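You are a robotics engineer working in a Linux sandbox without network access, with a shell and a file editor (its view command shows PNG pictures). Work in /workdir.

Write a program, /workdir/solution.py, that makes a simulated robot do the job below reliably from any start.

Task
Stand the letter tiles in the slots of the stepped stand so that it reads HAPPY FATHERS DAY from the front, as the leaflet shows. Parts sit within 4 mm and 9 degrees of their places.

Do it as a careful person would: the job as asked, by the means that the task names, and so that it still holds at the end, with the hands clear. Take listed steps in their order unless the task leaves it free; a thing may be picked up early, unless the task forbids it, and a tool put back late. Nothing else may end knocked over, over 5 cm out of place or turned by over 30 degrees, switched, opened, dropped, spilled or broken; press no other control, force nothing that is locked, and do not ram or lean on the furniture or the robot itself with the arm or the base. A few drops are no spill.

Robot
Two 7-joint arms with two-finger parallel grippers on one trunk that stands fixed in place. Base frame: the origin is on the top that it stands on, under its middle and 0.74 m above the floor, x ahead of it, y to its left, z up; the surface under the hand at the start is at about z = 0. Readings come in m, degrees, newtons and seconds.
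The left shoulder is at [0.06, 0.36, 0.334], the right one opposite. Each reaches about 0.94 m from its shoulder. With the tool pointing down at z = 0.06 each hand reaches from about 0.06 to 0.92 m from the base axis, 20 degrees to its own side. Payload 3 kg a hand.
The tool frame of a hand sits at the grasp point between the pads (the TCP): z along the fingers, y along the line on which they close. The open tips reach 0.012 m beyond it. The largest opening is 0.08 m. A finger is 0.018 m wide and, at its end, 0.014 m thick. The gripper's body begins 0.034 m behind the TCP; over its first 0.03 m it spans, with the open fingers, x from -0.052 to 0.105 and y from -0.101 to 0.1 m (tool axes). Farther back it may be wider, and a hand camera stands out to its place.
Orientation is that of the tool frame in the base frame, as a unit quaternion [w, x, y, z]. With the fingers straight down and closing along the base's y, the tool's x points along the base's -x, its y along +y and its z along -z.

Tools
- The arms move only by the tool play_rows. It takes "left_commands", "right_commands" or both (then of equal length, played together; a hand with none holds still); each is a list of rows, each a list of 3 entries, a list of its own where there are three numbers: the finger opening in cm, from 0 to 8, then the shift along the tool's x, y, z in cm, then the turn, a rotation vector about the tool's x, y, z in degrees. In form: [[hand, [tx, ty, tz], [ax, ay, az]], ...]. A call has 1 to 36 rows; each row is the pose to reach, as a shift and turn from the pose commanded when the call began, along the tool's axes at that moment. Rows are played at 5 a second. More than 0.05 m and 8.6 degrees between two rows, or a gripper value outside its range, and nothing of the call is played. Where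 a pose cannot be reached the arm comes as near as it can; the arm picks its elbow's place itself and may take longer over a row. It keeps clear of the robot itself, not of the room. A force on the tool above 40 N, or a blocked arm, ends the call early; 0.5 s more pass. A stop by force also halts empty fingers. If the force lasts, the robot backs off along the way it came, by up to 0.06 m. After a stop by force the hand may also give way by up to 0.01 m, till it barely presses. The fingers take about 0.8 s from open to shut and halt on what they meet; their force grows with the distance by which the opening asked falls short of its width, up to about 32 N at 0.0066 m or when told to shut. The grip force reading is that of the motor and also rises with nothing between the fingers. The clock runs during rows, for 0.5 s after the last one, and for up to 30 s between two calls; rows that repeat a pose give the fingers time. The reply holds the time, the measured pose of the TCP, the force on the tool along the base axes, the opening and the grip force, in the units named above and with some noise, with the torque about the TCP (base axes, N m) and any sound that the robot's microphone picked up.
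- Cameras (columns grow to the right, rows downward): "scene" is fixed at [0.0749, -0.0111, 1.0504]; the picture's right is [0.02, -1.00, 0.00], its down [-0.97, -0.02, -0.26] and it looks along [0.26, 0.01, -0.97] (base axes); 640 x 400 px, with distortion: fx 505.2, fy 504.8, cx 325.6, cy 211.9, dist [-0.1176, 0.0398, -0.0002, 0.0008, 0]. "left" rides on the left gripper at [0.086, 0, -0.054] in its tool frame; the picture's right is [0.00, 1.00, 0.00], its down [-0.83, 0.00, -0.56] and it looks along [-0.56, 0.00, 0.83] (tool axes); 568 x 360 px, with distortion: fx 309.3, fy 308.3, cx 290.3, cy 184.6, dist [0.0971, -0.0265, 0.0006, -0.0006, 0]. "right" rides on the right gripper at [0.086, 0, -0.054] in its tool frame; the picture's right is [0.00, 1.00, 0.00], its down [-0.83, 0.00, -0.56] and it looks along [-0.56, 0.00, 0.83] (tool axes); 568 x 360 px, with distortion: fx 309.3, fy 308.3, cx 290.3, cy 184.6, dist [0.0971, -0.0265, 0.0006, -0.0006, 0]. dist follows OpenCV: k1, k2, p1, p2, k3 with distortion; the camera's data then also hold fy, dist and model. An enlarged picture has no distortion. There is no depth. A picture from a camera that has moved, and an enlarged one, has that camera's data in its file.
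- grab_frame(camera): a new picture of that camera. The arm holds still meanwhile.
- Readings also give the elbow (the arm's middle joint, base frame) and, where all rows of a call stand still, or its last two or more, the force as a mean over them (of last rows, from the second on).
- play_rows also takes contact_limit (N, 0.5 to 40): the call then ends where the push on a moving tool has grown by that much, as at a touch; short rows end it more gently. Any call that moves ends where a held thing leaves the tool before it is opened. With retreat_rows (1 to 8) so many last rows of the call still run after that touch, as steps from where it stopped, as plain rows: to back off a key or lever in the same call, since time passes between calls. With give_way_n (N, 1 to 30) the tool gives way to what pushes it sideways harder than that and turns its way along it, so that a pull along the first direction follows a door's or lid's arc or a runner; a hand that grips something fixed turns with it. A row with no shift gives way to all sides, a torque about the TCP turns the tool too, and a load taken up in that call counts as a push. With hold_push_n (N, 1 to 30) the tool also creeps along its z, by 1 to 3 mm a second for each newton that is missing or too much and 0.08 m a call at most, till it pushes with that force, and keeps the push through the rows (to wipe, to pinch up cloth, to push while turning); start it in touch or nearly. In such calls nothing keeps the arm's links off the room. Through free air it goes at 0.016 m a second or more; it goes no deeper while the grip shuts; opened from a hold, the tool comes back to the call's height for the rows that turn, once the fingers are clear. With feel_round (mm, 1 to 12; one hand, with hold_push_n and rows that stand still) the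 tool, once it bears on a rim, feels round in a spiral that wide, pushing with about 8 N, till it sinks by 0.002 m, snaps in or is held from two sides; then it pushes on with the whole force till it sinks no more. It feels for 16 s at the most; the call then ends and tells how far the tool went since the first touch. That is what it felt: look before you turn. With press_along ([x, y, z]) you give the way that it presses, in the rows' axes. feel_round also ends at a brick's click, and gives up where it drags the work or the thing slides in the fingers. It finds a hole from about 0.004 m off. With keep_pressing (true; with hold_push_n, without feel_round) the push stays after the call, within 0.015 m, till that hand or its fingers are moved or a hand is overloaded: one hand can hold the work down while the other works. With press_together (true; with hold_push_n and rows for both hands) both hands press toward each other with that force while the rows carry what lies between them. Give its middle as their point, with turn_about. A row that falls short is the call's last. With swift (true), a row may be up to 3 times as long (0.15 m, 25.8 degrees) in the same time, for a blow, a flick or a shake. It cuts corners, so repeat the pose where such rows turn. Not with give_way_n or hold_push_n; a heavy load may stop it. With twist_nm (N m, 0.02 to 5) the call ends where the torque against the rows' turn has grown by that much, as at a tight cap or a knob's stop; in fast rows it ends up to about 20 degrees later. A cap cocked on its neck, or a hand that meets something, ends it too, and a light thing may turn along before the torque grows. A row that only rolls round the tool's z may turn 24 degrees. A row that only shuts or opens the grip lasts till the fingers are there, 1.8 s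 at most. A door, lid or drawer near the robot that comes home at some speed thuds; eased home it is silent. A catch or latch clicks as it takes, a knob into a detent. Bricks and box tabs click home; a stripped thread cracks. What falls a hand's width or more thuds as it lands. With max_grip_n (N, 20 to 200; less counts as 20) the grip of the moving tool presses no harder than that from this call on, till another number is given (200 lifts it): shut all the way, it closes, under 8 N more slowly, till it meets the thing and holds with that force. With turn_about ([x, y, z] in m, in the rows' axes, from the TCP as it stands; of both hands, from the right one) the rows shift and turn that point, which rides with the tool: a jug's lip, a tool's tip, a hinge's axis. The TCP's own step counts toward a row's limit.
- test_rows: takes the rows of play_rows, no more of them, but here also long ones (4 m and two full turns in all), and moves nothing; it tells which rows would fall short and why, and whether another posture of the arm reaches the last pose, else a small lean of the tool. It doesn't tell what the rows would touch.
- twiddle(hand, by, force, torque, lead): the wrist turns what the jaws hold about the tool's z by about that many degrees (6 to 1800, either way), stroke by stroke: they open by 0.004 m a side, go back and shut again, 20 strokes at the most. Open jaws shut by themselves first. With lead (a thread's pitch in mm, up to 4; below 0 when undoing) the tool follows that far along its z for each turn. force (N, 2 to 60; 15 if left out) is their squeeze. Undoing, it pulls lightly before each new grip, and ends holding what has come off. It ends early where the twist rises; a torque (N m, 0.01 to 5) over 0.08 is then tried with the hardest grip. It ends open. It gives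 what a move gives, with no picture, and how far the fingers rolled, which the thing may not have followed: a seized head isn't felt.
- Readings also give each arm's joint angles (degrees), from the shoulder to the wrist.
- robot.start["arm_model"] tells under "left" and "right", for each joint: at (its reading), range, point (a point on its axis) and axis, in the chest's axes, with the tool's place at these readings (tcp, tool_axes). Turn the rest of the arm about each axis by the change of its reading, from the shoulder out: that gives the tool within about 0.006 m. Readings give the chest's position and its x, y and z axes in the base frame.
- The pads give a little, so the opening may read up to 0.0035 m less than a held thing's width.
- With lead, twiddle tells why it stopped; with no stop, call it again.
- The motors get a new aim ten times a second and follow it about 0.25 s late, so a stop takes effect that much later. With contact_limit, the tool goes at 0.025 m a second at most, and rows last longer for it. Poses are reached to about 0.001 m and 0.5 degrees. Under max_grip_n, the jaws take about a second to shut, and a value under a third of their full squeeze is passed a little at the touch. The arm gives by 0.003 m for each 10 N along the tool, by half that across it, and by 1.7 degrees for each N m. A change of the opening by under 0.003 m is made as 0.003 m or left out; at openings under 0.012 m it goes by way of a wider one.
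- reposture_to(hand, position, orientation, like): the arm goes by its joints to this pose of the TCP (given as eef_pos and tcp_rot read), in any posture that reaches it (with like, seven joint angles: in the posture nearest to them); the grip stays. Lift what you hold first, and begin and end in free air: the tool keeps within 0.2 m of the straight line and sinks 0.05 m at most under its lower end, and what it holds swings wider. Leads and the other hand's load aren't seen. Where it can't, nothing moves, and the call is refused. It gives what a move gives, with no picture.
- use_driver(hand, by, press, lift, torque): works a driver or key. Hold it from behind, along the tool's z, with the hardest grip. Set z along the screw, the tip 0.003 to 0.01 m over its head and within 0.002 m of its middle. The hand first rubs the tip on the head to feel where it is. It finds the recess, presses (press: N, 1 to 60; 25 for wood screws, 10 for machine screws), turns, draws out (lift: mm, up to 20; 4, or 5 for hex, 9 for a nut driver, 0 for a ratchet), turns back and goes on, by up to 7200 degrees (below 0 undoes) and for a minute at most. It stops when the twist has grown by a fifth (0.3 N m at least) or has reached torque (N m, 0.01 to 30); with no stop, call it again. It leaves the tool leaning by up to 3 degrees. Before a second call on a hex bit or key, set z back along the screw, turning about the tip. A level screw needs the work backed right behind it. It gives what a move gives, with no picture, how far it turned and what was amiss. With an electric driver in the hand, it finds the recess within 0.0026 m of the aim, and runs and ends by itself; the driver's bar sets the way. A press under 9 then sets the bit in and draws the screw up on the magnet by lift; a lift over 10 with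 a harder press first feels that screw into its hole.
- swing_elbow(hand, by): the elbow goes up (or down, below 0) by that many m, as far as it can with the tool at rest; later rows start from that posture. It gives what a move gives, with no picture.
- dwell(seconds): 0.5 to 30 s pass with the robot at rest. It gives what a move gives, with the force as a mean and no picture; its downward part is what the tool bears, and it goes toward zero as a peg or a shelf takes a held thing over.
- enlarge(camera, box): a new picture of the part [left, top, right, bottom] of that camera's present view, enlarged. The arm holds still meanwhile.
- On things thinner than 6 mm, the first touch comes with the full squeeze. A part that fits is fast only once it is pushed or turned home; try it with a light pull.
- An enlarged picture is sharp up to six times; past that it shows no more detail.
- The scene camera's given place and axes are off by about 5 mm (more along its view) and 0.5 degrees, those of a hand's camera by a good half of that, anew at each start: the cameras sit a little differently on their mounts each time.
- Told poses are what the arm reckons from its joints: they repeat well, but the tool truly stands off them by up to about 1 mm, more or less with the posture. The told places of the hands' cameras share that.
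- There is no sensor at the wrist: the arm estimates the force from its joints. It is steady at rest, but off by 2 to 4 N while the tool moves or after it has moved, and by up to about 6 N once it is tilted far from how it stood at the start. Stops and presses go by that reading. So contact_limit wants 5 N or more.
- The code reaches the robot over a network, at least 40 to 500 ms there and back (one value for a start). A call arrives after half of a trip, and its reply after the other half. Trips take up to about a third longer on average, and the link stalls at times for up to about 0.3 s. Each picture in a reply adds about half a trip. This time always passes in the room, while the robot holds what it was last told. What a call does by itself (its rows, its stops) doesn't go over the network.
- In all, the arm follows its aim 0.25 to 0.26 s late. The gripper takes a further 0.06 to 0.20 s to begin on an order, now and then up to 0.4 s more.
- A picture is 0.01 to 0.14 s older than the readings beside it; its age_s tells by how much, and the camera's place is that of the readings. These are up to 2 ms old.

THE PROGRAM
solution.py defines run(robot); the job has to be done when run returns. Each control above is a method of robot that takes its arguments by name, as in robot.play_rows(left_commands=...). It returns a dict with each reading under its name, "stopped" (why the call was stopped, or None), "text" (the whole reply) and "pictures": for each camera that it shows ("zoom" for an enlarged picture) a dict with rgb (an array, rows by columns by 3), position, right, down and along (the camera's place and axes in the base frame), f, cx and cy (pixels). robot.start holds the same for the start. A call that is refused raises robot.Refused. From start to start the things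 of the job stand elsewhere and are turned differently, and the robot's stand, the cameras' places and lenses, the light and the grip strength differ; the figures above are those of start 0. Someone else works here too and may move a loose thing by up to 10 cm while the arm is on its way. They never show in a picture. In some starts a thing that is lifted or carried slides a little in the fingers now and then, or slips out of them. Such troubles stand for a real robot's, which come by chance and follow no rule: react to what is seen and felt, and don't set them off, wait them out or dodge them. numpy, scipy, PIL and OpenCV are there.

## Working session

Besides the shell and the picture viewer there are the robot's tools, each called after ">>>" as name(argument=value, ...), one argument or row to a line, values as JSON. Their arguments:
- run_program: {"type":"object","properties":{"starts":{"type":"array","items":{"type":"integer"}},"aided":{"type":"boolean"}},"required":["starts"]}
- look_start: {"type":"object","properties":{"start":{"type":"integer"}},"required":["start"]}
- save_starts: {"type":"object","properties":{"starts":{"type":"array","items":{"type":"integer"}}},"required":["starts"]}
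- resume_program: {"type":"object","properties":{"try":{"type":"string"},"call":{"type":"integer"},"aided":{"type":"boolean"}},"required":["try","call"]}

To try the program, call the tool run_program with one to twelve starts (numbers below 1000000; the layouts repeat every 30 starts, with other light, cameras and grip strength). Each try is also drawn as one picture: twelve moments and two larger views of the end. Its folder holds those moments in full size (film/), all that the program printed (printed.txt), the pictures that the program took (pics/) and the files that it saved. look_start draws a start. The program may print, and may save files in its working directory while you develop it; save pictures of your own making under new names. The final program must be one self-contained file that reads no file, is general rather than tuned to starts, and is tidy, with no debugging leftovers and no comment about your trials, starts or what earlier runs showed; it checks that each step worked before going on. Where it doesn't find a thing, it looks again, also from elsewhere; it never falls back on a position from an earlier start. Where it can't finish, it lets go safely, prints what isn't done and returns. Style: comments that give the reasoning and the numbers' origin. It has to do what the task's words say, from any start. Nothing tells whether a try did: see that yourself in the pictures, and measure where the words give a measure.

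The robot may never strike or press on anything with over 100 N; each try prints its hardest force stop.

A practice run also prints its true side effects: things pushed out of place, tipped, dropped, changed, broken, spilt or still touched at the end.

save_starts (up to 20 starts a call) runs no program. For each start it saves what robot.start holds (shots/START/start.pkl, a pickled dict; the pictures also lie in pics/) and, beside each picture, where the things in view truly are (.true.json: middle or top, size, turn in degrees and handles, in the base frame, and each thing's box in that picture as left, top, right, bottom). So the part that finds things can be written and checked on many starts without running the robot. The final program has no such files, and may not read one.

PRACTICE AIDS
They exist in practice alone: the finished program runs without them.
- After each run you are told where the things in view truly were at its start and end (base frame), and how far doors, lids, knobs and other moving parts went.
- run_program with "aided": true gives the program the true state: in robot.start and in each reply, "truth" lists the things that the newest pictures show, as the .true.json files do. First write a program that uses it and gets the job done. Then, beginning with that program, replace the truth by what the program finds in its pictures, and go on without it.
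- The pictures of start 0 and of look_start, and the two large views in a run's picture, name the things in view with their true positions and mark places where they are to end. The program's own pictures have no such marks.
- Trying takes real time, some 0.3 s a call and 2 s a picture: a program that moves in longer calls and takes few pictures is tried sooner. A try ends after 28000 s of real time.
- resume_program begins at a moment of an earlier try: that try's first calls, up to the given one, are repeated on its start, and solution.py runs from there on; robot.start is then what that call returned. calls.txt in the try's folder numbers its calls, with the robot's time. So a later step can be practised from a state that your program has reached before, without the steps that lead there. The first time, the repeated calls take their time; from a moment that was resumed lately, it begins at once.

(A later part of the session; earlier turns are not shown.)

```bash
cd /workdir && sed -n 1,300p src/80_job.py
```

```text
# -------------------------------------------------------------------------------------- the job

# Every other slot of a row comes first, while the fingers have room on both sides of it.
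ORDER = sorted(SLOTS, key=lambda slot: (slot[0], slot[1] % 2, slot[1]))
PATIENCE = 30       # steps for a slot; it takes one to three, and a drop takes some four more
# One view tells little about a tile's distance, so what is known beforehand has to fix that.
# A tile in or on a slot is where the slot is, and only its height and its lean are in doubt.
IN_SLOT = doubts((0.0005, 0.0005, 0.003), (2, 2, 1.5))


def rest_doubt(frame):
    """A tile that rests squarely keeps its height; one that leans on something may not."""
    return level_doubt(0.003, 5) if abs(frame[2, :3]).max() > 0.9999 else free_doubt(0.001, 3)


def grip_doubt(tool, across, degrees):
    """Between the pads a tile may slide down, and it may be off across that or turned."""
    level = np.cross(tool[:3, 1], UP) / np.linalg.norm(tool[:2, 1])
    return doubts((across, 0.0005, 0.003), (0.3, degrees, 0.3),
                  np.c_[level, tool[:3, 1], np.cross(level, tool[:3, 1])])


class Job:
    def __init__(self, robot):
        self.robot, self.room = robot, Room()
        self.arms = [Arm(robot, side) for side in SIDES]
        self.arm = self.arms[1]

    # ---- looking

    def use(self, arm):
        """One arm works at a time, from a good posture, while the other is parked."""
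        for other in self.arms:
            if other is not arm and not other.parked:
                other.park(self.room.obstacles())
        self.arm = arm
        # Joint 3 reads 0 with the elbow up; joint 5 passes 100 degrees when the wrist flips.
        if arm.parked or abs(arm.joints[2]) > 25 or abs(arm.joints[4]) > 100:
            arm.get_ready(self.room.obstacles())

    def look(self, target, distance, yaw=0.0, slant=25.0, either=True):
        """A view of the target, along about that yaw and that many degrees off straight down.
        The other arm takes it if this one can't."""
        options = grid(np.arange(-180, 180, 15), np.arange(5, 60, 8), (1, 1.2, 1.5))
        yaws, slants = yaw + options[:, 0], options[:, 1]
        rots = pointing_down(yaws, CAMERA_SLANT - slants)
        eyes = target - rots @ CAMERA_AXIS * distance * options[:, 2:]
        tools, obstacles = pose(rots, eyes - rots @ CAMERA_AT), self.room.obstacles()
        costs = abs(options[:, 0]) / 45 + abs(slants - slant) / 20 + 3 * (options[:, 2] - 1)
        costs += 2 * np.isfinite(self.room.woodwork().first_hit(target + 0.002 * UP, eyes))
        for arm in sorted(self.arms, key=lambda arm: arm is not self.arm)[:1 + either]:
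            total = costs + strain(arm.side, tools, obstacles)
            total[arm.shape().gap(tools, obstacles + ROBOT) < 0.02] = np.inf
            for _ in range(8):
                best = total.argmin()
                if total[best] == np.inf:
                    break
                self.use(arm)
                if arm.go(tools[best], obstacles):
                    return arm.photo()
                total[np.linalg.norm(eyes - eyes[best], axis=1) < 0.05] = np.inf
        raise Mishap("no arm can look at that place")

    def look_round(self, target, distance, yaws, slant):
        """Views from several sides, as many as can be had. The sides differ by chance from one
        time to the next, so that a second look tells something new."""
        views = []
        for yaw in np.array(yaws) + CHANCE.uniform(-30, 30):
            with contextlib.suppress(Mishap):
                views.append(self.look(target, distance, yaw, slant))
        return views

    def others(self):
        """What may hide a part of the stand, or be taken for one."""
        loose = [tile.frame for tile in self.room.tiles if tile.resting and not tile.slot]
        return (self.room.leaflet + self.room.racks + Boxes(loose, [TILE] * len(loose))
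                + self.arm.load.moved(self.arm.tool))

    def locate_stand(self):
        """Find the stand anew from high above, wherever it is; gives that view."""
        filled = self.room.filled()
        for shift in ((0, 0, 0), (0.08, 0.06, 0), (0.08, -0.06, 0), (-0.06, 0, 0)):
            view = self.look(MIDDLE + shift, 0.56, slant=13, either=False)
            stand, share, _ = fit_stand(view, find_stand(view, filled, self.others()),
                                        level_doubt(0.004, 2), self.others(), filled)
            if share > 0.55:
                self.room.move_stand(stand)
                return view
        raise Mishap("the stand isn't to be seen")

    def track_stand(self, view, search=True):
        """Take the stand as this close view shows it, errors of the arm's posture and all, so
        that they cancel against those of a tile in the same view. False if it isn't there, nor,
        with a search, within a centimetre or so."""
        room, doubt = self.room, doubts((0.001, 0.001, 0.0005), (0.1, 0.1, 0.35))
        stand, share, _ = fit_stand(view, levelled(room.stand), doubt, self.others(), room.filled())
        if share < 0.65 and search:
            guess = find_stand(view, room.filled(), self.others(), room.stand)
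            stand, share, _ = fit_stand(view, guess, doubt, self.others(), room.filled())
        if share >= 0.65:
            room.move_stand(stand)
        return share >= 0.65

    def calibrate(self, top):
        """The camera sits some millimetres off its told place. Its true place is the one that
        makes the stand come out the same from all sides. False if the views don't agree."""
        stand, views, traces = self.room.stand, [top], []
        inward = -np.sign(shoulder(self.arm.side)[1])
        # Views that all aimed at one point would leave the camera's roll open.
        shots = (0.1, -45, 20), (-0.1, -45, 20), (-0.08, 45, 35), (0.08, 135, 15)
        for along, yaw, slant in shots:
            target = apply(stand, np.array([[along, 0, STEP_TOP[1]]]))[0]
            views.append(self.look(target, 0.29, inward * yaw, slant, False))
        for view in views:
            traces += fit_stand(view, find_stand(view, (), self.others(), stand),
                                free_doubt(0.005, 0.5), self.others(), ())[2]
        stand, change, share = adjust(views, traces, stand, level_doubt(0.01, 2),
                                      free_doubt(0.004, 0.4))
        if share > 0.8:
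            top.camera.mount = top.camera.mount @ change
            self.room.move_stand(stand)
        return share > 0.8

    def map_table(self, top):
        room = self.room
        for shift in (0, 0.15, -0.15):
            racks = find_racks(top, room.stand)
            ahead = self.look(MIDDLE + (0.18, shift, 0.08), 0.45, slant=29, either=False)
            leaflet = find_leaflet([top, ahead], room.woodwork() + racks)
            if leaflet is not None and len(racks.frames) == 2:
                break
            top = self.locate_stand()
        else:
            raise Mishap("the racks and the leaflet aren't to be seen")
        room.racks, room.leaflet = racks, leaflet
        # Another leaflet stands beyond the racks on the left, and the wall is behind them both.
        far, left, _ = racks.corners().max(0)
        room.unseen = Boxes.spanning((far, 0.9, left + 0.1, 0.9, 0, 0.28),
                                     (leaflet.corners()[:, 0].max(), 0.9, -0.9, 0.9, 0, 0.6))
        # Beyond the racks the table may end.
        room.spots = bare_spots(top, room.solids(), np.sort(racks.frames[:, 1, 3]) + (-0.04, 0.04))

    def survey(self):
        """Calibrate both cameras, and find everything. Each looks at the rack across from it."""
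        room, views = self.room, []
        for arm in self.arms[::-1]:
            self.use(arm)
            for _ in range(3):
                top = self.locate_stand()
                if not len(room.racks.frames):
                    self.map_table(top)
                if self.calibrate(top):
                    break
            else:
                raise Mishap("the views of the stand don't agree")
            inward = -np.sign(shoulder(arm.side)[1])
            rack = max(room.racks.frames[:, :3, 3], key=lambda place: inward * place[1])
            views += [self.look(rack + 0.02 * UP, 0.3, inward * yaw, slant, False)
                      for yaw, slant in ((45, 30), (110, 20))]
        cells = grid(np.arange(-0.1, 0.1, 0.004), np.arange(-0.085, 0.085, 0.004), (0.025, 0.038))
        cells = apply(room.racks.frames, cells).reshape(-1, 3)
        letters = "".join(WORDS)
        for letter in sorted(set(letters), reverse=True):
            found = search_tiles(views, letter, letters.count(letter), room, cells, in_rack=True)
            for number in range(letters.count(letter)):
                # Until its letter is read, a tile is taken to stand upright and face the robot.
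                tile = Tile(letter, pose(turn("z", -90), MIDDLE))
                tile.resting = number < len(found)
                if tile.resting:
                    tile.frame = turned_like(found[number][0], tile.frame)
                    tile.orient(views, room.solids())
                room.tiles.append(tile)

    def find(self, tile):
        """Look for a tile that isn't where it was: round there first, then all over the table."""
        room, last = self.room, tile.frame[:3, 3] * [1, 1, 0]
        tile.searches += 1
        self.locate_stand()     # what has moved the tile may have moved that too
        places = grid((0.22, 0.42), (-0.3, 0, 0.3), [0])
        for place in [last, *sorted(places, key=lambda place: np.linalg.norm(place - last))]:
            views = self.look_round(place, 0.34, (-60, 60), 15)
            cells = place + grid(*[np.arange(-0.2, 0.2, 0.006)] * 2, np.arange(0.005, 0.12, 0.006))
            liking = 0.3 + np.exp(-((cells - last)[:, :2] ** 2).sum(1) / 0.12 ** 2)
            liking *= ROBOT.distance(cells) > 0
            for frame, _ in search_tiles(views, tile.letter, 2, room, cells, liking, 0.3):
                top = frame[:3, 3] + UP * (abs(frame[2, :3]) @ TILE)
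                views = self.look_round(top, 0.18, (-100, 0, 100), 28)
                cells = frame[:3, 3] + grid(*[np.arange(-0.03, 0.03, 0.004)] * 3)
                least = 0.65 if tile.searches == 1 else 0.5     # a tile in the open gets 0.85
                for frame, _ in search_tiles(views, tile.letter, 1, room, cells, least=least):
                    tile.frame = turned_like(frame, tile.frame)
                    tile.read, tile.searches = False, 0
                    tile.orient(views, room.solids())
                    tile.resting = tile.handled = True
                    return
        raise Mishap(f"the {tile.letter} isn't to be seen")

    def see(self, tile, view, doubt, lifts=(0,)):
        """Refine a tile's pose in a view; False if it isn't there. It may be higher or lower.
        A view that shows next to nothing of its place changes nothing."""
        with self.room.without(tile):
            distance = np.linalg.norm(view.eye - tile.frame[:3, 3])
            evidence = Evidence(view, tile.letter, self.room, distance)
            if evidence.cover(tile.frame[None])[1] < 0.00015:
                return True
            seeds = raised(tile.frame, np.repeat(lifts, 6 // len(lifts)))
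            frame, grade = match_tile([evidence], seeds, doubt, self.room, tile.frame)
            if grade < 0.5:
                return False
            tile.frame = frame
            return tile.orient([view], self.room.solids())

    def claim(self, tile):
        """Count a tile as home if it sits in a slot for its letter, and the letter has been seen
        to be the right way round. A jammed tile or one on the rim is 5 mm or more too high."""
        room, views = self.room, []
        for aside, slant in ((0, 30), (20, 45), (-20, 45)):
            if tile.resting and room.slot_at(tile) and not tile.read:
                yaw = yaw_of(room.stand[:3, 1]) + aside
                views.append(self.look(tile.frame[:3, 3] + 0.01 * UP, 0.18, yaw, slant))
                self.track_stand(views[-1])
                tile.resting = self.see(tile, views[-1], IN_SLOT)
        if views and not tile.read:
            with room.without(tile):
                tile.orient(views, room.solids(), margin=0)
        if tile.resting and room.slot_at(tile):
            tile.slot = room.slot_at(tile)
            tile.frame = room.stand @ seat(tile.slot)

    def inspect(self):
        """Look over the stand from the front, a half at a time. A tile that isn't home any more
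        loses its claim; True if none did."""
        room, before = self.room, len(self.room.filled())
        for half in (-1, 1):
            for _ in range(2):
                target = apply(room.stand, np.array([[half * 0.06, 0, STEP_TOP[2] + 0.04]]))[0]
                view = self.look(target, 0.22, yaw_of(room.stand[:3, 1]), 35)
                if self.track_stand(view):
                    break
                self.locate_stand()
            for tile in room.tiles:
                if tile.slot and (mouth(tile.slot)[0] > 0) == (half > 0):
                    tile.resting = self.see(tile, view, IN_SLOT)
                    tile.slot = room.slot_at(tile) if tile.resting else None
        return len(room.filled()) == before

    # ---- handling

    def choose(self, slot):
        """The planner of a tile for the slot, and its next move as the robot has agreed to make
        it. The move is None if no grip reaches the tile."""
        tiles = [tile for tile in self.room.tiles
                 if tile.letter == letter_of(slot) and tile.resting and not tile.slot]
        # A tile that is on its way goes on. Of two that can go straight to the slot the more
        # awkward is taken, as later slots are harder to get at.
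        handled = [tile for tile in tiles if tile.handled]
        planners = [Planner(self.room, tile, slot)
                    for tile in list(filter(self.room.in_the_way, handled)) or handled or tiles]
        direct = {p: min([move[0] for move in p.moves(False)], default=np.inf) for p in planners}
        planners.sort(key=lambda p: (direct[p] > 3.3, -min(direct[p], 3.3)))
        # Working out the moves by way of the table takes seconds, and none costs less than 3.6.
        for by_table, planner in itertools.product((True,) if handled else (False, True), planners):
            move = self.agreed(planner, [move for move in planner.moves(by_table)
                                         if by_table or move[0] < 3.6])
            if move:
                return planner, move
        return planners[0] if planners else None, None

    def make_way(self, planner):
        """For a tile that lies where the hand has no room: the planner and the move that take a
        neighbour out of its slot, if the nearest three are all that stands in the way."""
        room, tile = self.room, planner.tile
        apart = {other: difference(other.frame, tile.frame)[0]
                 for other in room.tiles if other.slot}
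        near = [other for other in sorted(apart, key=apart.get)[:3] if apart[other] < 0.075]
        with room.without(*near):
            if np.isinf(Planner(room, tile, planner.slot).taking(tile.frame)).all():
                return planner, None
        for other in (Planner(room, other, other.slot) for other in near):
            move = self.agreed(other, [move for move in other.moves(True) if not move[-1]])
            if move:
                tile.resting = False        # it may be leaning on that neighbour
                return other, move
        return planner, None

    def agreed(self, planner, moves):
        """The first of the moves that the robot agrees to make, with its arm in use; or None."""
        tile, refused = planner.tile, []
        for _, side, grip, place, into_slot in moves:
            ends = tile.frame @ GRIPS[grip], raised(place, 0.009) @ GRIPS[grip]
            if len(refused) == 30 or any(
                    side == other and far < 0.004 and angle < 5 for other, tool in refused
                    for far, angle in (difference(tool, end) for end in ends)):
                continue
            problem = self.rehearse(self.arms[side], ends, GRIP_WIDTHS[grip], planner)
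            if problem is None or into_slot and problem is ends[1]:
                tile.tire(grip, side)
            if problem is None:
                return grip, place, into_slot
```

```bash
cd /workdir && sed -n 301,560p src/80_job.py
```

```text
            refused.append((side, problem))
        return None

    def rehearse(self, arm, ends, width, planner):
        """None if the robot agrees to go to both poses in turn; else the one it won't go to."""
        self.use(arm)
        start, before, shape = arm.aim, [], PALM + fingers(width, width + PLAY)
        for end in ends:
            corners = arm.route(start, end, planner.obstacles, shape, before)
            if corners is None:
                return end
            start, before = end, arm.path(corners, 0.15, 45)
        return None

    def pick(self, planner, grip):
        arm, tile, width = self.arm, planner.tile, GRIP_WIDTHS[grip]
        arm.opening = width + PLAY
        if not arm.go(raised(tile.frame @ GRIPS[grip], 0.06), self.room.obstacles()):
            raise Mishap(f"the hand can't get over the {tile.letter}")
        before = tile.frame
        if not self.see(tile, arm.photo(), rest_doubt(before)):
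            tile.resting, tile.slot = False, None
            raise Mishap(f"the {tile.letter} isn't where it was")
        tool = tile.frame @ GRIPS[grip]
        costs = hand_costs(tool[None], np.array([width]), planner.obstacles, -0.0005)
        if difference(before, tile.frame)[1] > 90 or np.isinf(costs).all():
            raise Mishap(f"the {tile.letter} needs another grip")
        tile.resting, tile.handled, tile.slot = False, True, None
        if not arm.feel(raised(tool, 0.055), tool):
            raise Mishap(f"the hand met something on its way to the {tile.letter}")
        arm.set_fingers(0)
        arm.grip = width
        if not arm.holds():
            arm.grip = None
            raise Mishap(f"the fingers closed to {1000 * arm.width:.0f} mm on the {tile.letter}")
        # The fingers push the tile to their middle and square to their pads.
        held = squared(inverse(arm.tool) @ tile.frame, np.eye(3)[1])
        arm.load = Boxes(pose(held[:3, :3], held[:3, 3] * [1, 0, 1]), TILE)
        return arm.feel(raised(arm.aim, 0.012), limit=15)

    def measure(self, tile, view, in_the_open=True):
        """Find how the tile sits in the fingers now. Where others may hide its foot, only a slide
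        can be told. If nothing near the expected pose fits, it may have been twisted; if nothing
        fits at all, the fingers still tell that it is there, and it is left to the touch."""
        arm = self.arm
        likely = (0.0012, 1.5) if in_the_open else (0.00015, 0.15)
        for doubt in (grip_doubt(arm.tool, *likely), grip_doubt(arm.tool, 0.004, 12)):
            tile.frame = arm.tool @ arm.load.frames[0]
            if self.see(tile, view, doubt, (0, -0.004, -0.008)):
                arm.load = Boxes(inverse(arm.tool) @ tile.frame, TILE)
                return

    def insert(self, tile, slot):
        """Put the held tile into the slot and let go; False if this grip can't do that."""
        arm, room, side = self.arm, self.room, self.arms.index(self.arm)

        def over(height):
            return arm.putting(room.stand @ seat(slot), height)

        def height():
            return (arm.tool @ arm.load.frames[0] - room.stand @ seat(slot))[2, 3]

        def in_line():      # if not, the hand has to turn on a way that is checked
            return difference(arm.aim, over(0))[1] < 10

        def let_go_height():
            costs, heights = slot_costs(room.stand @ seat(slot), inverse(arm.load.frames),
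                                        np.array([arm.grip]), room.obstacles(), -0.001)
            return heights[0, side] if costs[0, side] < np.inf else None

        near = SLOT_DEPTH + 0.004
        for _ in range(4):
            # First from the height of travel, where it does no harm if the stand has moved.
            if not arm.go(arm.lifted(over(0.035), arm.shape()), room.obstacles()):
                return False
            view = arm.photo()
            self.measure(tile, view)
            if not self.track_stand(view):
                self.locate_stand()
                continue
            let_go = let_go_height()
            if let_go is None:
                return False
            if not (in_line() and arm.feel(arm.lifted(over(0.035), arm.shape()), over(near))):
                continue
            # A closer view corrects the aim, unless the higher steps hide too much from it.
            view = arm.photo()
            if self.track_stand(view, search=False):
                self.measure(tile, view, in_the_open=False)
            if not in_line():
                continue
            # Heights are known to about 1 mm. A tile that grazes the chamfer often goes in at the
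            # second go. Feeling round needs room under the fingers, as it presses hard on wood.
            deep = let_go < SLOT_DEPTH / 2
            if not arm.feel(over(near), over(let_go - 0.001), limit=6):
                arm.feel(over(let_go - 0.001), limit=6)
            if deep and height() > SLOT_DEPTH / 2:
                arm.feel_round()
            if height() < max(let_go + 0.0015, SLOT_DEPTH / 2):
                view = self.release(tile, room.stand @ seat(slot))
                self.track_stand(view, search=False)
                tile.frame = room.stand @ seat(slot)
                self.confirm(tile, view, IN_SLOT, (0, 0.005))
                return True
            arm.play(line(arm.aim, raised(arm.aim, near), 0.005))
        return False

    def set_down(self, tile, places):
        """Stand or lay the held tile on the first of these places that the arm can get to."""
        arm, obstacles = self.arm, self.room.obstacles()
        for _ in range(2):
            for place in places:
                if (arm.route(arm.aim, arm.putting(place), obstacles, arm.shape())
                        and arm.go(arm.putting(place, 0.03), obstacles)):
                    self.measure(tile, arm.photo())
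                    place = turned_like(place, tile.frame)      # its letter may have been read
                    if (difference(place, tile.frame)[1] < 10
                            or arm.go(arm.putting(place, 0.03), obstacles)):
                        arm.feel(arm.putting(place, 0.02), arm.putting(place, -0.0005), limit=6)
                        self.confirm(tile, self.release(tile, place), rest_doubt(place))
                        return
            arm.get_ready(obstacles)
        raise Mishap(f"there is no place to set the {tile.letter} down")

    def release(self, tile, place):
        """Let go and back off, slowly at first; gives a view from there."""
        arm = self.arm
        width, arm.grip, arm.load = arm.grip, None, Boxes()
        tile.frame, tile.resting = place, True
        arm.set_fingers(width + PLAY)
        arm.play(np.r_[line(arm.aim, raised(arm.aim, 0.02), 0.01), [raised(arm.aim, 0.06)]])
        return arm.photo()

    def confirm(self, tile, view, doubt, lifts=(0,)):
        tile.resting = self.see(tile, view, doubt, lifts)
        if not tile.resting:
            raise Mishap(f"the {tile.letter} didn't stay where it was put")

    def withdraw(self, tile):
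        """After a mishap: open the hand and rise. A tile that is still held is first lowered
        till it touches something."""
        arm = self.arm
        with contextlib.suppress(Mishap):
            if arm.grip:
                lowest = arm.shape().moved(arm.aim).corners()[:, 2].min()
                arm.feel(raised(arm.aim, -lowest), limit=6)
        if len(arm.load.frames):
            tile.frame = arm.tool @ arm.load.frames[0]
        arm.grip, arm.load = None, Boxes()
        if arm.opening == 0:
            arm.set_fingers(min(0.08, arm.width + PLAY))
        arm.play(line(arm.aim, arm.lifted(arm.aim, arm.shape()), 0.02))

    def move(self, planner, grip, place, into_slot):
        """Take the tile into the slot or, as planned or failing that, to the table."""
        arm, tile, slot, origin = self.arm, planner.tile, planner.slot, planner.tile.frame
        if not self.pick(planner, grip):
            raise Mishap(f"the {tile.letter} is caught")
        try:
            if into_slot and self.insert(tile, slot):
                return
        except Mishap:
            if not arm.grip:
                raise
        places = (Planner(self.room, tile, slot) if into_slot else planner).table_places(
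            self.arms.index(arm), inverse(arm.load.frames[0]), arm.grip)
        self.set_down(tile, [place] * (not into_slot) + [*places[:20], origin])

    def shove(self, planner):
        """Drag a tile that no grip reaches to a roomier place; False if that can't be done."""
        tile = planner.tile
        for side, first, last in planner.shoves()[:30]:
            if self.rehearse(self.arms[side], (first, last), 0, planner) is None:
                break
        else:
            return False
        arm = self.arm
        arm.opening = 0
        if not arm.go(raised(first, 0.03), self.room.obstacles()):
            return False
        tile.resting = False
        if arm.feel(raised(first, -0.005), limit=5):
            raise Mishap(f"the fingertips didn't touch the {tile.letter}")
        # The arm gives 0.3 mm for each newton, so this presses with some 6 N.
        arm.feel(raised(arm.aim, -0.002), limit=12)
        arm.feel(last @ inverse(first) @ arm.aim, limit=12)
        tile.frame = last @ inverse(first) @ tile.frame
        arm.play(line(arm.aim, arm.lifted(arm.aim, arm.shape()), 0.02))
        return True

    def advance(self, slot):
        """Take one step toward filling the slot; False if there is none."""
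        # A lost tile is an unknown obstacle, so it comes first whatever its letter.
        tile = next((t for t in self.room.tiles if not t.resting and t.searches < 2), None)
        if tile:
            self.find(tile)
        else:
            planner, move = self.choose(slot)
            if planner is None:
                return False
            if move is None and planner.tile.handled:
                planner, move = self.make_way(planner)
            tile = planner.tile
            try:
                if move is None:
                    dragged = tile.handled and self.shove(planner)
                    tile.resting = False    # if it can't even be dragged, its pose may be mistaken
                    return dragged
                self.move(planner, *move)
            except Exception:
                self.withdraw(tile)
                raise
        self.claim(tile)
        return True

    def work(self):
        """Fill the slots in their order, but first see to a tile that lies loose on the stand.
        A slot that has used up its patience gets a second turn after all the others."""
        self.survey()
        room, steps = self.room, collections.Counter()
        while True:
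            empty = [slot for slot in ORDER
                     if slot not in room.filled() and steps[slot] < 2 * PATIENCE]
            if not empty:
                if self.inspect():
                    return
                continue
            loose = [tile.letter for tile in room.tiles if tile.handled and room.in_the_way(tile)]
            slot = min(empty, key=lambda s: (steps[s] >= PATIENCE, letter_of(s) not in loose))
            steps[slot] += 1
            try:
                if steps[slot] % 8 == 0:        # a tile may have been knocked into the way unseen
                    self.inspect()
                elif not self.advance(slot):
                    steps[slot] += 8
            except Exception as trouble:        # whatever it was, the next step looks anew
                print(f"{WORDS[slot[0]]}, letter {slot[1] + 1}: {trouble}")

    def stand_back(self):
        for arm in sorted(self.arms, key=lambda arm: arm is not self.arm):
            if not arm.parked:
                arm.park(self.room.obstacles())


def run(robot):
    job = Job(robot)
    for step in (job.work, job.stand_back):
        try:
            step()
        except Exception as trouble:
            print("Stopped:", trouble)
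    missing = [f"{letter_of(slot)} of {WORDS[slot[0]]}" for slot in SLOTS
               if slot not in job.room.filled()]
    if missing:
        print("Not in place:", ", ".join(missing))
    else:
        print("The stand reads", *WORDS)
```

```bash
cd /workdir && cat dev/build.sh && sh dev/build.sh final && wc -l solution.py && python -c "import solution" && grep -n -i -E "start[0-9]|trial|debug|pickle|truth|open\(" solution.py; cp solution.py dev/solution_final_a.py
```

```text
#!/bin/sh
# build.sh [final]
cd /workdir; cat src/*.py > solution.py
[ "$1" = final ] || cat dev/debug.py $1 >> solution.py
python3 -c "import ast;ast.parse(open('solution.py').read())"; wc -l solution.py
1914 solution.py
1914 solution.py
```

>>> run_program(
  starts=[200,201,202,203,204,205,206,207,208,209],
)

```text
start 200: the program ran to its end; ended at 906 s after 516 calls; force stops 0; side effects: none; picture: runs/030_start200/film.png
truly, at the start (base frame, m): letter stand middle [0.278, 0.043, 0.039], turned -8.0 degrees; letter tile middle [0.25, 0.218, 0.027], turned -90.0 degrees; letter tile middle [0.335, -0.301, 0.027], turned -90.0 degrees; letter tile middle [0.42, 0.311, 0.027], turned -90.0 degrees; letter tile middle [0.25, -0.27, 0.027], turned -90.0 degrees; letter tile middle [0.25, 0.28, 0.027], turned -90.0 degrees; letter tile middle [0.25, -0.208, 0.027], turned -90.0 degrees; letter tile middle [0.335, 0.218, 0.027], turned -90.0 degrees; letter tile middle [0.335, -0.239, 0.027], turned -90.0 degrees; letter tile middle [0.335, 0.28, 0.027], turned -90.0 degrees; letter tile middle [0.42, -0.239, 0.027], turned -90.0 degrees; letter tile middle [0.335, 0.342, 0.027], turned -90.0 degrees; letter tile middle [0.25, -0.332, 0.027], turned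 -90.0 degrees; letter tile middle [0.42, 0.249, 0.027], turned -90.0 degrees; letter tile middle [0.25, 0.342, 0.027], turned -90.0 degrees; letter tile middle [0.42, -0.301, 0.027], turned -90.0 degrees
truly, at the end (base frame, m): letter stand middle [0.278, 0.043, 0.039], turned -8.0 degrees; letter tile middle [0.204, 0.092, 0.089], turned -8.0 degrees; letter tile middle [0.198, 0.047, 0.061], turned -8.0 degrees; letter tile middle [0.323, 0.076, 0.089], turned -8.0 degrees; letter tile middle [0.284, 0.081, 0.089], turned -8.0 degrees; letter tile middle [0.31, -0.016, 0.033], turned -8.0 degrees; letter tile middle [0.159, 0.052, 0.061], turned -8.0 degrees; letter tile middle [0.271, -0.01, 0.033], turned -8.0 degrees; letter tile middle [0.238, 0.041, 0.061], turned -8.0 degrees; letter tile middle [0.277, 0.036, 0.061], turned -8.0 degrees; letter tile middle [0.316, 0.03, 0.061], turned -8.0 degrees; letter tile middle [0.356, 0.025, 0.061], turned -8.0 degrees; letter tile middle [0.396, 0.019, 0.061], turned -8.0 degrees; letter tile middle [0.231, -0.004, 0.033], turned -8.0 degrees; letter tile middle [0.244, 0.087, 0.089], turned -8.0 degrees; letter tile middle [0.362, 0.07, 0.089], turned -8.0 degrees
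HAPPY, letter 5: the tile left the fingers
The stand reads HAPPY FATHERS DAY

start 201: the program ran to its end; ended at 1247 s after 621 calls; force stops 0; side effects: none; picture: runs/030_start201/film.png
truly, at the start (base frame, m): letter stand middle [0.348, 0.069, 0.039], turned 141.0 degrees; letter tile middle [0.25, 0.268, 0.027], turned -90.0 degrees; letter tile middle [0.335, -0.251, 0.027], turned -90.0 degrees; letter tile middle [0.42, 0.361, 0.027], turned -90.0 degrees; letter tile middle [0.25, -0.22, 0.027], turned -90.0 degrees; letter tile middle [0.25, 0.33, 0.027], turned -90.0 degrees; letter tile middle [0.25, -0.158, 0.027], turned -90.0 degrees; letter tile middle [0.335, 0.268, 0.027], turned -90.0 degrees; letter tile middle [0.335, -0.189, 0.027], turned -90.0 degrees; letter tile middle [0.335, 0.33, 0.027], turned -90.0 degrees; letter tile middle [0.42, -0.189, 0.027], turned -90.0 degrees; letter tile middle [0.335, 0.392, 0.027], turned -90.0 degrees; letter tile middle [0.25, -0.282, 0.027], turned -90.0 degrees; letter tile middle [0.42, 0.299, 0.027], turned -90.0 degrees; letter tile middle [0.25, 0.392, 0.027], turned -90.0 degrees; letter tile middle [0.42, -0.251, 0.027], turned -90.0 degrees
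truly, at the end (base frame, m): letter stand middle [0.348, 0.069, 0.039], turned 141.0 degrees; letter tile middle [0.388, -0.011, 0.089], turned 141.0 degrees; letter tile middle [0.382, 0.11, 0.033], turned 140.0 degrees; letter tile middle [0.324, 0.039, 0.089], turned 141.0 degrees; letter tile middle [0.293, 0.064, 0.089], turned 141.0 degrees; letter tile middle [0.262, 0.089, 0.089], turned 142.0 degrees; letter tile middle [0.447, 0.0, 0.061], turned 141.0 degrees; letter tile middle [0.416, 0.024, 0.061], turned 141.0 degrees; letter tile middle [0.384, 0.05, 0.061], turned 142.0 degrees; letter tile middle [0.354, 0.074, 0.061], turned 142.0 degrees; letter tile middle [0.323, 0.1, 0.061], turned 141.0 degrees; letter tile middle [0.291, 0.125, 0.061], turned 141.0 degrees; letter tile middle [0.259, 0.15, 0.061], turned 141.0 degrees; letter tile middle [0.414, 0.085, 0.033], turned 141.0 degrees; letter tile middle [0.356, 0.014, 0.089], turned 141.0 degrees; letter tile middle [0.351, 0.136, 0.033], turned 142.0 degrees
HAPPY, letter 5: the tile left the fingers
The stand reads HAPPY FATHERS DAY

start 202: the program ran to its end; ended at 1123 s after 527 calls; force stops 0; side effects: none; picture: runs/030_start202/film.png
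truly, at the start (base frame, m): letter stand middle [0.343, 0.039, 0.039], turned 82.0 degrees; letter tile middle [0.2, 0.268, 0.027], turned -90.0 degrees; letter tile middle [0.285, -0.251, 0.027], turned -90.0 degrees; letter tile middle [0.37, 0.361, 0.027], turned -90.0 degrees; letter tile middle [0.2, -0.22, 0.027], turned -90.0 degrees; letter tile middle [0.2, 0.33, 0.027], turned -90.0 degrees; letter tile middle [0.2, -0.158, 0.027], turned -90.0 degrees; letter tile middle [0.285, 0.268, 0.027], turned -90.0 degrees; letter tile middle [0.285, -0.189, 0.027], turned -90.0 degrees; letter tile middle [0.285, 0.33, 0.027], turned -90.0 degrees; letter tile middle [0.37, -0.189, 0.027], turned -90.0 degrees; letter tile middle [0.285, 0.392, 0.027], turned -90.0 degrees; letter tile middle [0.2, -0.282, 0.027], turned -90.0 degrees; letter tile middle [0.37, 0.299, 0.027], turned -90.0 degrees; letter tile middle [0.2, 0.392, 0.027], turned -90.0 degrees; letter tile middle [0.37, -0.251, 0.027], turned -90.0 degrees
truly, at the end (base frame, m): letter stand middle [0.343, 0.039, 0.039], turned 82.0 degrees; letter tile middle [0.294, -0.035, 0.089], turned 82.0 degrees; letter tile middle [0.34, -0.042, 0.061], turned 82.0 degrees; letter tile middle [0.311, 0.083, 0.089], turned 82.0 degrees; letter tile middle [0.306, 0.044, 0.089], turned 82.0 degrees; letter tile middle [0.317, 0.123, 0.089], turned 81.0 degrees; letter tile middle [0.334, -0.081, 0.061], turned 81.0 degrees; letter tile middle [0.3, 0.004, 0.089], turned 82.0 degrees; letter tile middle [0.345, -0.002, 0.061], turned 82.0 degrees; letter tile middle [0.35, 0.038, 0.061], turned 82.0 degrees; letter tile middle [0.357, 0.077, 0.061], turned 82.0 degrees; letter tile middle [0.362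, 0.117, 0.061], turned 82.0 degrees; letter tile middle [0.368, 0.157, 0.061], turned 81.0 degrees; letter tile middle [0.391, -0.008, 0.033], turned 82.0 degrees; letter tile middle [0.396, 0.031, 0.033], turned 82.0 degrees; letter tile middle [0.402, 0.071, 0.033], turned 82.0 degrees
FATHERS, letter 2: the A needs another grip
The stand reads HAPPY FATHERS DAY

start 203: the program ran to its end; ended at 1009 s after 488 calls; force stops 0; side effects: none; picture: runs/030_start203/film.png
truly, at the start (base frame, m): letter stand middle [0.241, 0.05, 0.039], turned -104.0 degrees; letter tile middle [0.2, 0.268, 0.027], turned -90.0 degrees; letter tile middle [0.285, -0.251, 0.027], turned -90.0 degrees; letter tile middle [0.37, 0.361, 0.027], turned -90.0 degrees; letter tile middle [0.2, -0.22, 0.027], turned -90.0 degrees; letter tile middle [0.2, 0.33, 0.027], turned -90.0 degrees; letter tile middle [0.2, -0.158, 0.027], turned -90.0 degrees; letter tile middle [0.285, 0.268, 0.027], turned -90.0 degrees; letter tile middle [0.285, -0.189, 0.027], turned -90.0 degrees; letter tile middle [0.285, 0.33, 0.027], turned -90.0 degrees; letter tile middle [0.37, -0.189, 0.027], turned -90.0 degrees; letter tile middle [0.285, 0.392, 0.027], turned -90.0 degrees; letter tile middle [0.2, -0.282, 0.027], turned -90.0 degrees; letter tile middle [0.37, 0.299, 0.027], turned -90.0 degrees; letter tile middle [0.2, 0.392, 0.027], turned -90.0 degrees; letter tile middle [0.37, -0.251, 0.027], turned -90.0 degrees
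truly, at the end (base frame, m): letter stand middle [0.241, 0.05, 0.039], turned -104.0 degrees; letter tile middle [0.298, 0.117, 0.089], turned -104.0 degrees; letter tile middle [0.288, 0.079, 0.089], turned -104.0 degrees; letter tile middle [0.278, 0.04, 0.089], turned -104.0 degrees; letter tile middle [0.268, 0.001, 0.089], turned -104.0 degrees; letter tile middle [0.259, -0.037, 0.089], turned -104.0 degrees; letter tile middle [0.263, 0.168, 0.061], turned -104.0 degrees; letter tile middle [0.253, 0.13, 0.061], turned -104.0 degrees; letter tile middle [0.243, 0.09, 0.061], turned -104.0 degrees; letter tile middle [0.234, 0.052, 0.061], turned -104.0 degrees; letter tile middle [0.224, 0.013, 0.061], turned -104.0 degrees; letter tile middle [0.213, -0.026, 0.061], turned -104.0 degrees; letter tile middle [0.204, -0.065, 0.061], turned -104.0 degrees; letter tile middle [0.199, 0.102, 0.033], turned -104.0 degrees; letter tile middle [0.189, 0.063, 0.033], turned -104.0 degrees; letter tile middle [0.179, 0.024, 0.033], turned -104.0 degrees
The stand reads HAPPY FATHERS DAY

start 204: the program ran to its end; ended at 694 s after 441 calls; force stops 0; side effects: none; picture: runs/030_start204/film.png
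truly, at the start (base frame, m): letter stand middle [0.378, 0.043, 0.039], turned -88.0 degrees; letter tile middle [0.25, 0.268, 0.027], turned -90.0 degrees; letter tile middle [0.335, -0.251, 0.027], turned -90.0 degrees; letter tile middle [0.42, 0.361, 0.027], turned -90.0 degrees; letter tile middle [0.25, -0.22, 0.027], turned -90.0 degrees; letter tile middle [0.25, 0.33, 0.027], turned -90.0 degrees; letter tile middle [0.25, -0.158, 0.027], turned -90.0 degrees; letter tile middle [0.335, 0.268, 0.027], turned -90.0 degrees; letter tile middle [0.335, -0.189, 0.027], turned -90.0 degrees; letter tile middle [0.335, 0.33, 0.027], turned -90.0 degrees; letter tile middle [0.42, -0.189, 0.027], turned -90.0 degrees; letter tile middle [0.335, 0.392, 0.027], turned -90.0 degrees; letter tile middle [0.25, -0.282, 0.027], turned -90.0 degrees; letter tile middle [0.42, 0.299, 0.027], turned -90.0 degrees; letter tile middle [0.25, 0.392, 0.027], turned -90.0 degrees; letter tile middle [0.42, -0.251, 0.027], turned -90.0 degrees
truly, at the end (base frame, m): letter stand middle [0.378, 0.043, 0.039], turned -88.0 degrees; letter tile middle [0.413, 0.125, 0.089], turned -88.0 degrees; letter tile middle [0.368, 0.123, 0.061], turned -88.0 degrees; letter tile middle [0.416, 0.044, 0.089], turned -88.0 degrees; letter tile middle [0.417, 0.004, 0.089], turned -88.0 degrees; letter tile middle [0.419, -0.036, 0.089], turned -88.0 degrees; letter tile middle [0.366, 0.163, 0.061], turned -88.0 degrees; letter tile middle [0.324, 0.042, 0.033], turned -88.0 degrees; letter tile middle [0.369, 0.083, 0.061], turned -88.0 degrees; letter tile middle [0.37, 0.043, 0.061], turned -88.0 degrees; letter tile middle [0.371, 0.003, 0.061], turned -88.0 degrees; letter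 tile middle [0.373, -0.037, 0.061], turned -88.0 degrees; letter tile middle [0.374, -0.077, 0.061], turned -88.0 degrees; letter tile middle [0.323, 0.082, 0.033], turned -88.0 degrees; letter tile middle [0.415, 0.085, 0.089], turned -88.0 degrees; letter tile middle [0.326, 0.002, 0.033], turned -88.0 degrees
The stand reads HAPPY FATHERS DAY

start 205: the program ran to its end; ended at 828 s after 492 calls; force stops 0; side effects: none; picture: runs/030_start205/film.png
truly, at the start (base frame, m): letter stand middle [0.274, -0.032, 0.039], turned 172.0 degrees; letter tile middle [0.25, 0.168, 0.027], turned -90.0 degrees; letter tile middle [0.335, -0.351, 0.027], turned -90.0 degrees; letter tile middle [0.42, 0.261, 0.027], turned -90.0 degrees; letter tile middle [0.25, -0.32, 0.027], turned -90.0 degrees; letter tile middle [0.25, 0.23, 0.027], turned -90.0 degrees; letter tile middle [0.25, -0.258, 0.027], turned -90.0 degrees; letter tile middle [0.335, 0.168, 0.027], turned -90.0 degrees; letter tile middle [0.335, -0.289, 0.027], turned -90.0 degrees; letter tile middle [0.335, 0.23, 0.027], turned -90.0 degrees; letter tile middle [0.42, -0.289, 0.027], turned -90.0 degrees; letter tile middle [0.335, 0.292, 0.027], turned -90.0 degrees; letter tile middle [0.25, -0.382, 0.027], turned -90.0 degrees; letter tile middle [0.42, 0.199, 0.027], turned -90.0 degrees; letter tile middle [0.25, 0.292, 0.027], turned -90.0 degrees; letter tile middle [0.42, -0.351, 0.027], turned -90.0 degrees
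truly, at the end (base frame, m): letter stand middle [0.273, -0.032, 0.039], turned 172.0 degrees; letter tile middle [0.274, -0.024, 0.061], turned 172.0 degrees; letter tile middle [0.281, 0.022, 0.033], turned 172.0 degrees; letter tile middle [0.228, -0.064, 0.089], turned 172.0 degrees; letter tile middle [0.268, -0.069, 0.089], turned 172.0 degrees; letter tile middle [0.189, -0.058, 0.089], turned 172.0 degrees; letter tile middle [0.393, -0.04, 0.061], turned 172.0 degrees; letter tile middle [0.308, -0.075, 0.089], turned 172.0 degrees; letter tile middle [0.314, -0.03, 0.061], turned 172.0 degrees; letter tile middle [0.347, -0.08, 0.089], turned 172.0 degrees; letter tile middle [0.234, -0.018, 0.061], turned 172.0 degrees; letter tile middle [0.195, -0.012, 0.061], turned 172.0 degrees; letter tile middle [0.155, -0.007, 0.061], turned 173.0 degrees; letter tile middle [0.32, 0.016, 0.033], turned 172.0 degrees; letter tile middle [0.353, -0.034, 0.061], turned 172.0 degrees; letter tile middle [0.241, 0.027, 0.033], turned 172.0 degrees
The stand reads HAPPY FATHERS DAY

start 206: the program ran to its end; ended at 824 s after 495 calls; force stops 0; side effects: none; picture: runs/030_start206/film.png
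truly, at the start (base frame, m): letter stand middle [0.369, 0.018, 0.039], turned -83.0 degrees; letter tile middle [0.25, 0.218, 0.027], turned -90.0 degrees; letter tile middle [0.335, -0.301, 0.027], turned -90.0 degrees; letter tile middle [0.42, 0.311, 0.027], turned -90.0 degrees; letter tile middle [0.25, -0.27, 0.027], turned -90.0 degrees; letter tile middle [0.25, 0.28, 0.027], turned -90.0 degrees; letter tile middle [0.25, -0.208, 0.027], turned -90.0 degrees; letter tile middle [0.335, 0.218, 0.027], turned -90.0 degrees; letter tile middle [0.335, -0.239, 0.027], turned -90.0 degrees; letter tile middle [0.335, 0.28, 0.027], turned -90.0 degrees; letter tile middle [0.42, -0.239, 0.027], turned -90.0 degrees; letter tile middle [0.335, 0.342, 0.027], turned -90.0 degrees; letter tile middle [0.25, -0.332, 0.027], turned -90.0 degrees; letter tile middle [0.25, 0.342, 0.027], turned -90.0 degrees; letter tile middle [0.42, -0.301, 0.027], turned -90.0 degrees; leaflet middle [0.628, -0.007, 0.133], turned -86.0 degrees
truly, at the end (base frame, m): letter stand middle [0.369, 0.018, 0.039], turned -83.0 degrees; letter tile middle [0.398, 0.102, 0.089], turned -83.0 degrees; letter tile middle [0.352, 0.096, 0.061], turned -83.0 degrees; letter tile middle [0.412, -0.017, 0.089], turned -83.0 degrees; letter tile middle [0.407, 0.022, 0.089], turned -83.0 degrees; letter tile middle [0.417, -0.057, 0.089], turned -83.0 degrees; letter tile middle [0.347, 0.136, 0.061], turned -83.0 degrees; letter tile middle [0.316, 0.011, 0.033], turned -83.0 degrees; letter tile middle [0.357, 0.057, 0.061], turned -83.0 degrees; letter tile middle [0.361, 0.018, 0.061], turned -84.0 degrees; letter tile middle [0.366, -0.023, 0.061], turned -83.0 degrees; letter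 tile middle [0.371, -0.062, 0.061], turned -83.0 degrees; letter tile middle [0.376, -0.102, 0.061], turned -83.0 degrees; letter tile middle [0.312, 0.051, 0.033], turned -83.0 degrees; letter tile middle [0.403, 0.062, 0.089], turned -83.0 degrees; letter tile middle [0.321, -0.029, 0.033], turned -83.0 degrees
HAPPY, letter 2: the A didn't stay where it was put
The stand reads HAPPY FATHERS DAY

start 207: the program ran to its end; ended at 774 s after 459 calls; force stops 0; side effects: none; picture: runs/030_start207/film.png
truly, at the start (base frame, m): letter stand middle [0.305, 0.014, 0.039], turned -74.0 degrees; letter tile middle [0.25, 0.218, 0.027], turned -90.0 degrees; letter tile middle [0.335, -0.301, 0.027], turned -90.0 degrees; letter tile middle [0.42, 0.311, 0.027], turned -90.0 degrees; letter tile middle [0.25, -0.27, 0.027], turned -90.0 degrees; letter tile middle [0.25, 0.28, 0.027], turned -90.0 degrees; letter tile middle [0.25, -0.208, 0.027], turned -90.0 degrees; letter tile middle [0.335, 0.218, 0.027], turned -90.0 degrees; letter tile middle [0.335, -0.239, 0.027], turned -90.0 degrees; letter tile middle [0.335, 0.28, 0.027], turned -90.0 degrees; letter tile middle [0.42, -0.239, 0.027], turned -90.0 degrees; letter tile middle [0.335, 0.342, 0.027], turned -90.0 degrees; letter tile middle [0.25, -0.332, 0.027], turned -90.0 degrees; letter tile middle [0.42, 0.249, 0.027], turned -90.0 degrees; letter tile middle [0.25, 0.342, 0.027], turned -90.0 degrees; letter tile middle [0.42, -0.301, 0.027], turned -90.0 degrees
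truly, at the end (base frame, m): letter stand middle [0.305, 0.013, 0.039], turned -74.0 degrees; letter tile middle [0.297, 0.012, 0.061], turned -74.0 degrees; letter tile middle [0.274, 0.088, 0.061], turned -73.0 degrees; letter tile middle [0.352, -0.015, 0.089], turned -74.0 degrees; letter tile middle [0.341, 0.025, 0.089], turned -74.0 degrees; letter tile middle [0.364, -0.053, 0.089], turned -74.0 degrees; letter tile middle [0.263, 0.127, 0.061], turned -74.0 degrees; letter tile middle [0.253, -0.002, 0.033], turned -74.0 degrees; letter tile middle [0.286, 0.05, 0.061], turned -74.0 degrees; letter tile middle [0.318, 0.101, 0.089], turned -74.0 degrees; letter tile middle [0.308, -0.027, 0.061], turned -74.0 degrees; letter tile middle [0.319, -0.065, 0.061], turned -74.0 degrees; letter tile middle [0.33, -0.104, 0.061], turned -74.0 degrees; letter tile middle [0.242, 0.037, 0.033], turned -74.0 degrees; letter tile middle [0.33, 0.062, 0.089], turned -74.0 degrees; letter tile middle [0.264, -0.04, 0.033], turned -73.0 degrees
The stand reads HAPPY FATHERS DAY

start 208: the program ran to its end; ended at 776 s after 437 calls; force stops 0; side effects: none; picture: runs/030_start208/film.png
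truly, at the start (base frame, m): letter stand middle [0.346, 0.0, 0.039], turned -106.0 degrees; letter tile middle [0.25, 0.218, 0.027], turned -90.0 degrees; letter tile middle [0.335, -0.301, 0.027], turned -90.0 degrees; letter tile middle [0.42, 0.311, 0.027], turned -90.0 degrees; letter tile middle [0.25, -0.27, 0.027], turned -90.0 degrees; letter tile middle [0.25, 0.28, 0.027], turned -90.0 degrees; letter tile middle [0.25, -0.208, 0.027], turned -90.0 degrees; letter tile middle [0.335, 0.218, 0.027], turned -90.0 degrees; letter tile middle [0.335, -0.239, 0.027], turned -90.0 degrees; letter tile middle [0.335, 0.28, 0.027], turned -90.0 degrees; letter tile middle [0.42, -0.239, 0.027], turned -90.0 degrees; letter tile middle [0.335, 0.342, 0.027], turned -90.0 degrees; letter tile middle [0.25, -0.332, 0.027], turned -90.0 degrees; letter tile middle [0.42, 0.249, 0.027], turned -90.0 degrees; letter tile middle [0.25, 0.342, 0.027], turned -90.0 degrees; letter tile middle [0.42, -0.301, 0.027], turned -90.0 degrees
truly, at the end (base frame, m): letter stand middle [0.346, 0.0, 0.039], turned -106.0 degrees; letter tile middle [0.404, 0.067, 0.089], turned -105.0 degrees; letter tile middle [0.36, 0.079, 0.061], turned -106.0 degrees; letter tile middle [0.372, -0.048, 0.089], turned -106.0 degrees; letter tile middle [0.383, -0.011, 0.089], turned -106.0 degrees; letter tile middle [0.361, -0.087, 0.089], turned -105.0 degrees; letter tile middle [0.371, 0.118, 0.061], turned -106.0 degrees; letter tile middle [0.295, 0.014, 0.033], turned -105.0 degrees; letter tile middle [0.349, 0.04, 0.061], turned -105.0 degrees; letter tile middle [0.338, 0.003, 0.061], turned -105.0 degrees; letter tile middle [0.328, -0.036, 0.061], turned -105.0 degrees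; letter tile middle [0.317, -0.075, 0.061], turned -106.0 degrees; letter tile middle [0.306, -0.113, 0.061], turned -105.0 degrees; letter tile middle [0.305, 0.054, 0.033], turned -106.0 degrees; letter tile middle [0.394, 0.028, 0.089], turned -106.0 degrees; letter tile middle [0.283, -0.024, 0.033], turned -106.0 degrees
The stand reads HAPPY FATHERS DAY

start 209: the program ran to its end; ended at 818 s after 446 calls; force stops 0; side effects: none; picture: runs/030_start209/film.png
truly, at the start (base frame, m): letter stand middle [0.342, -0.045, 0.039], turned 16.0 degrees; letter tile middle [0.25, 0.168, 0.027], turned -90.0 degrees; letter tile middle [0.335, -0.351, 0.027], turned -90.0 degrees; letter tile middle [0.42, 0.261, 0.027], turned -90.0 degrees; letter tile middle [0.25, -0.32, 0.027], turned -90.0 degrees; letter tile middle [0.25, 0.23, 0.027], turned -90.0 degrees; letter tile middle [0.25, -0.258, 0.027], turned -90.0 degrees; letter tile middle [0.335, 0.168, 0.027], turned -90.0 degrees; letter tile middle [0.335, -0.289, 0.027], turned -90.0 degrees; letter tile middle [0.335, 0.23, 0.027], turned -90.0 degrees; letter tile middle [0.42, -0.289, 0.027], turned -90.0 degrees; letter tile middle [0.335, 0.292, 0.027], turned -90.0 degrees; letter tile middle [0.25, -0.382, 0.027], turned -90.0 degrees; letter tile middle [0.42, 0.199, 0.027], turned -90.0 degrees; letter tile middle [0.25, 0.292, 0.027], turned -90.0 degrees; letter tile middle [0.42, -0.351, 0.027], turned -90.0 degrees
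truly, at the end (base frame, m): letter stand middle [0.342, -0.045, 0.039], turned 16.0 degrees; letter tile middle [0.255, -0.029, 0.089], turned 15.0 degrees; letter tile middle [0.356, -0.096, 0.033], turned 16.0 degrees; letter tile middle [0.37, 0.002, 0.089], turned 16.0 degrees; letter tile middle [0.332, -0.008, 0.089], turned 16.0 degrees; letter tile middle [0.395, -0.085, 0.033], turned 16.0 degrees; letter tile middle [0.229, -0.084, 0.061], turned 16.0 degrees; letter tile middle [0.267, -0.074, 0.061], turned 16.0 degrees; letter tile middle [0.306, -0.063, 0.061], turned 16.0 degrees; letter tile middle [0.345, -0.053, 0.061], turned 16.0 degrees; letter tile middle [0.382, -0.041, 0.061], turned 15.0 degrees; letter tile middle [0.422, -0.031, 0.061], turned 15.0 degrees; letter tile middle [0.46, -0.02, 0.061], turned 16.0 degrees; letter tile middle [0.318, -0.108, 0.033], turned 16.0 degrees; letter tile middle [0.293, -0.019, 0.089], turned 16.0 degrees; letter tile middle [0.409, 0.014, 0.089], turned 16.0 degrees
The stand reads HAPPY FATHERS DAY
```

```bash
cd /workdir && ls runs/030_start200 runs/030_start200/film && ls runs/030_start200/pics | tail -8 && cat runs/030_start200/printed.txt | head && tail -5 runs/030_start200/calls.txt | cut -c1-200
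```

```text
runs/030_start200:
calls.txt
film
film.png
pics
printed.txt
solution.py

runs/030_start200/film:
00_0s.png
01_27s.png
02_68s.png
03_112s.png
04_147s.png
05_208s.png
06_276s.png
07_385s.png
08_480s.png
09_596s.png
10_827s.png
11_906s.png
550_right.json
550_right.png
555_right.json
555_right.png
558_right.json
558_right.png
561_right.json
561_right.png
HAPPY, letter 5: the tile left the fingers
The stand reads HAPPY FATHERS DAY
512 898.8 s grab_frame
513 900.5 s test_rows
514 903.5 s play_rows
515 903.6 s test_rows
516 906.4 s play_rows
```

```bash
cd /workdir && cat > dev/ends.py <<'E'
# ends.py RUN : sheet of the last two hand pictures (final inspection) of each try
import sys,glob,re,cv2,numpy as np
rows=[]
for d in sorted(glob.glob(f'runs/{sys.argv[1]}_start*')):
    f=sorted(glob.glob(d+'/pics/*.png'),key=lambda p:int(re.findall(r'(\d+)_',p.split('/')[-1])[0]))
    ims=[cv2.imread(p) for p in f[-2:]]
    ims=[cv2.rotate(i,cv2.ROTATE_180) if False else i for i in ims]
    ims=[cv2.resize(i[40:320,60:510],None,fx=0.85,fy=0.85,interpolation=cv2.INTER_AREA) for i in ims]
    r=np.hstack(ims); cv2.putText(r,d.split('start')[1],(5,20),0,0.7,(0,0,255),2); rows.append(r)
if len(rows)%2: rows.append(rows[0]*0)
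cv2.imwrite('/tmp/ends.png',np.vstack([np.hstack(rows[i:i+2]) for i in range(0,len(rows),2)]))
E
python dev/ends.py 030
```

```text
(no output)
```

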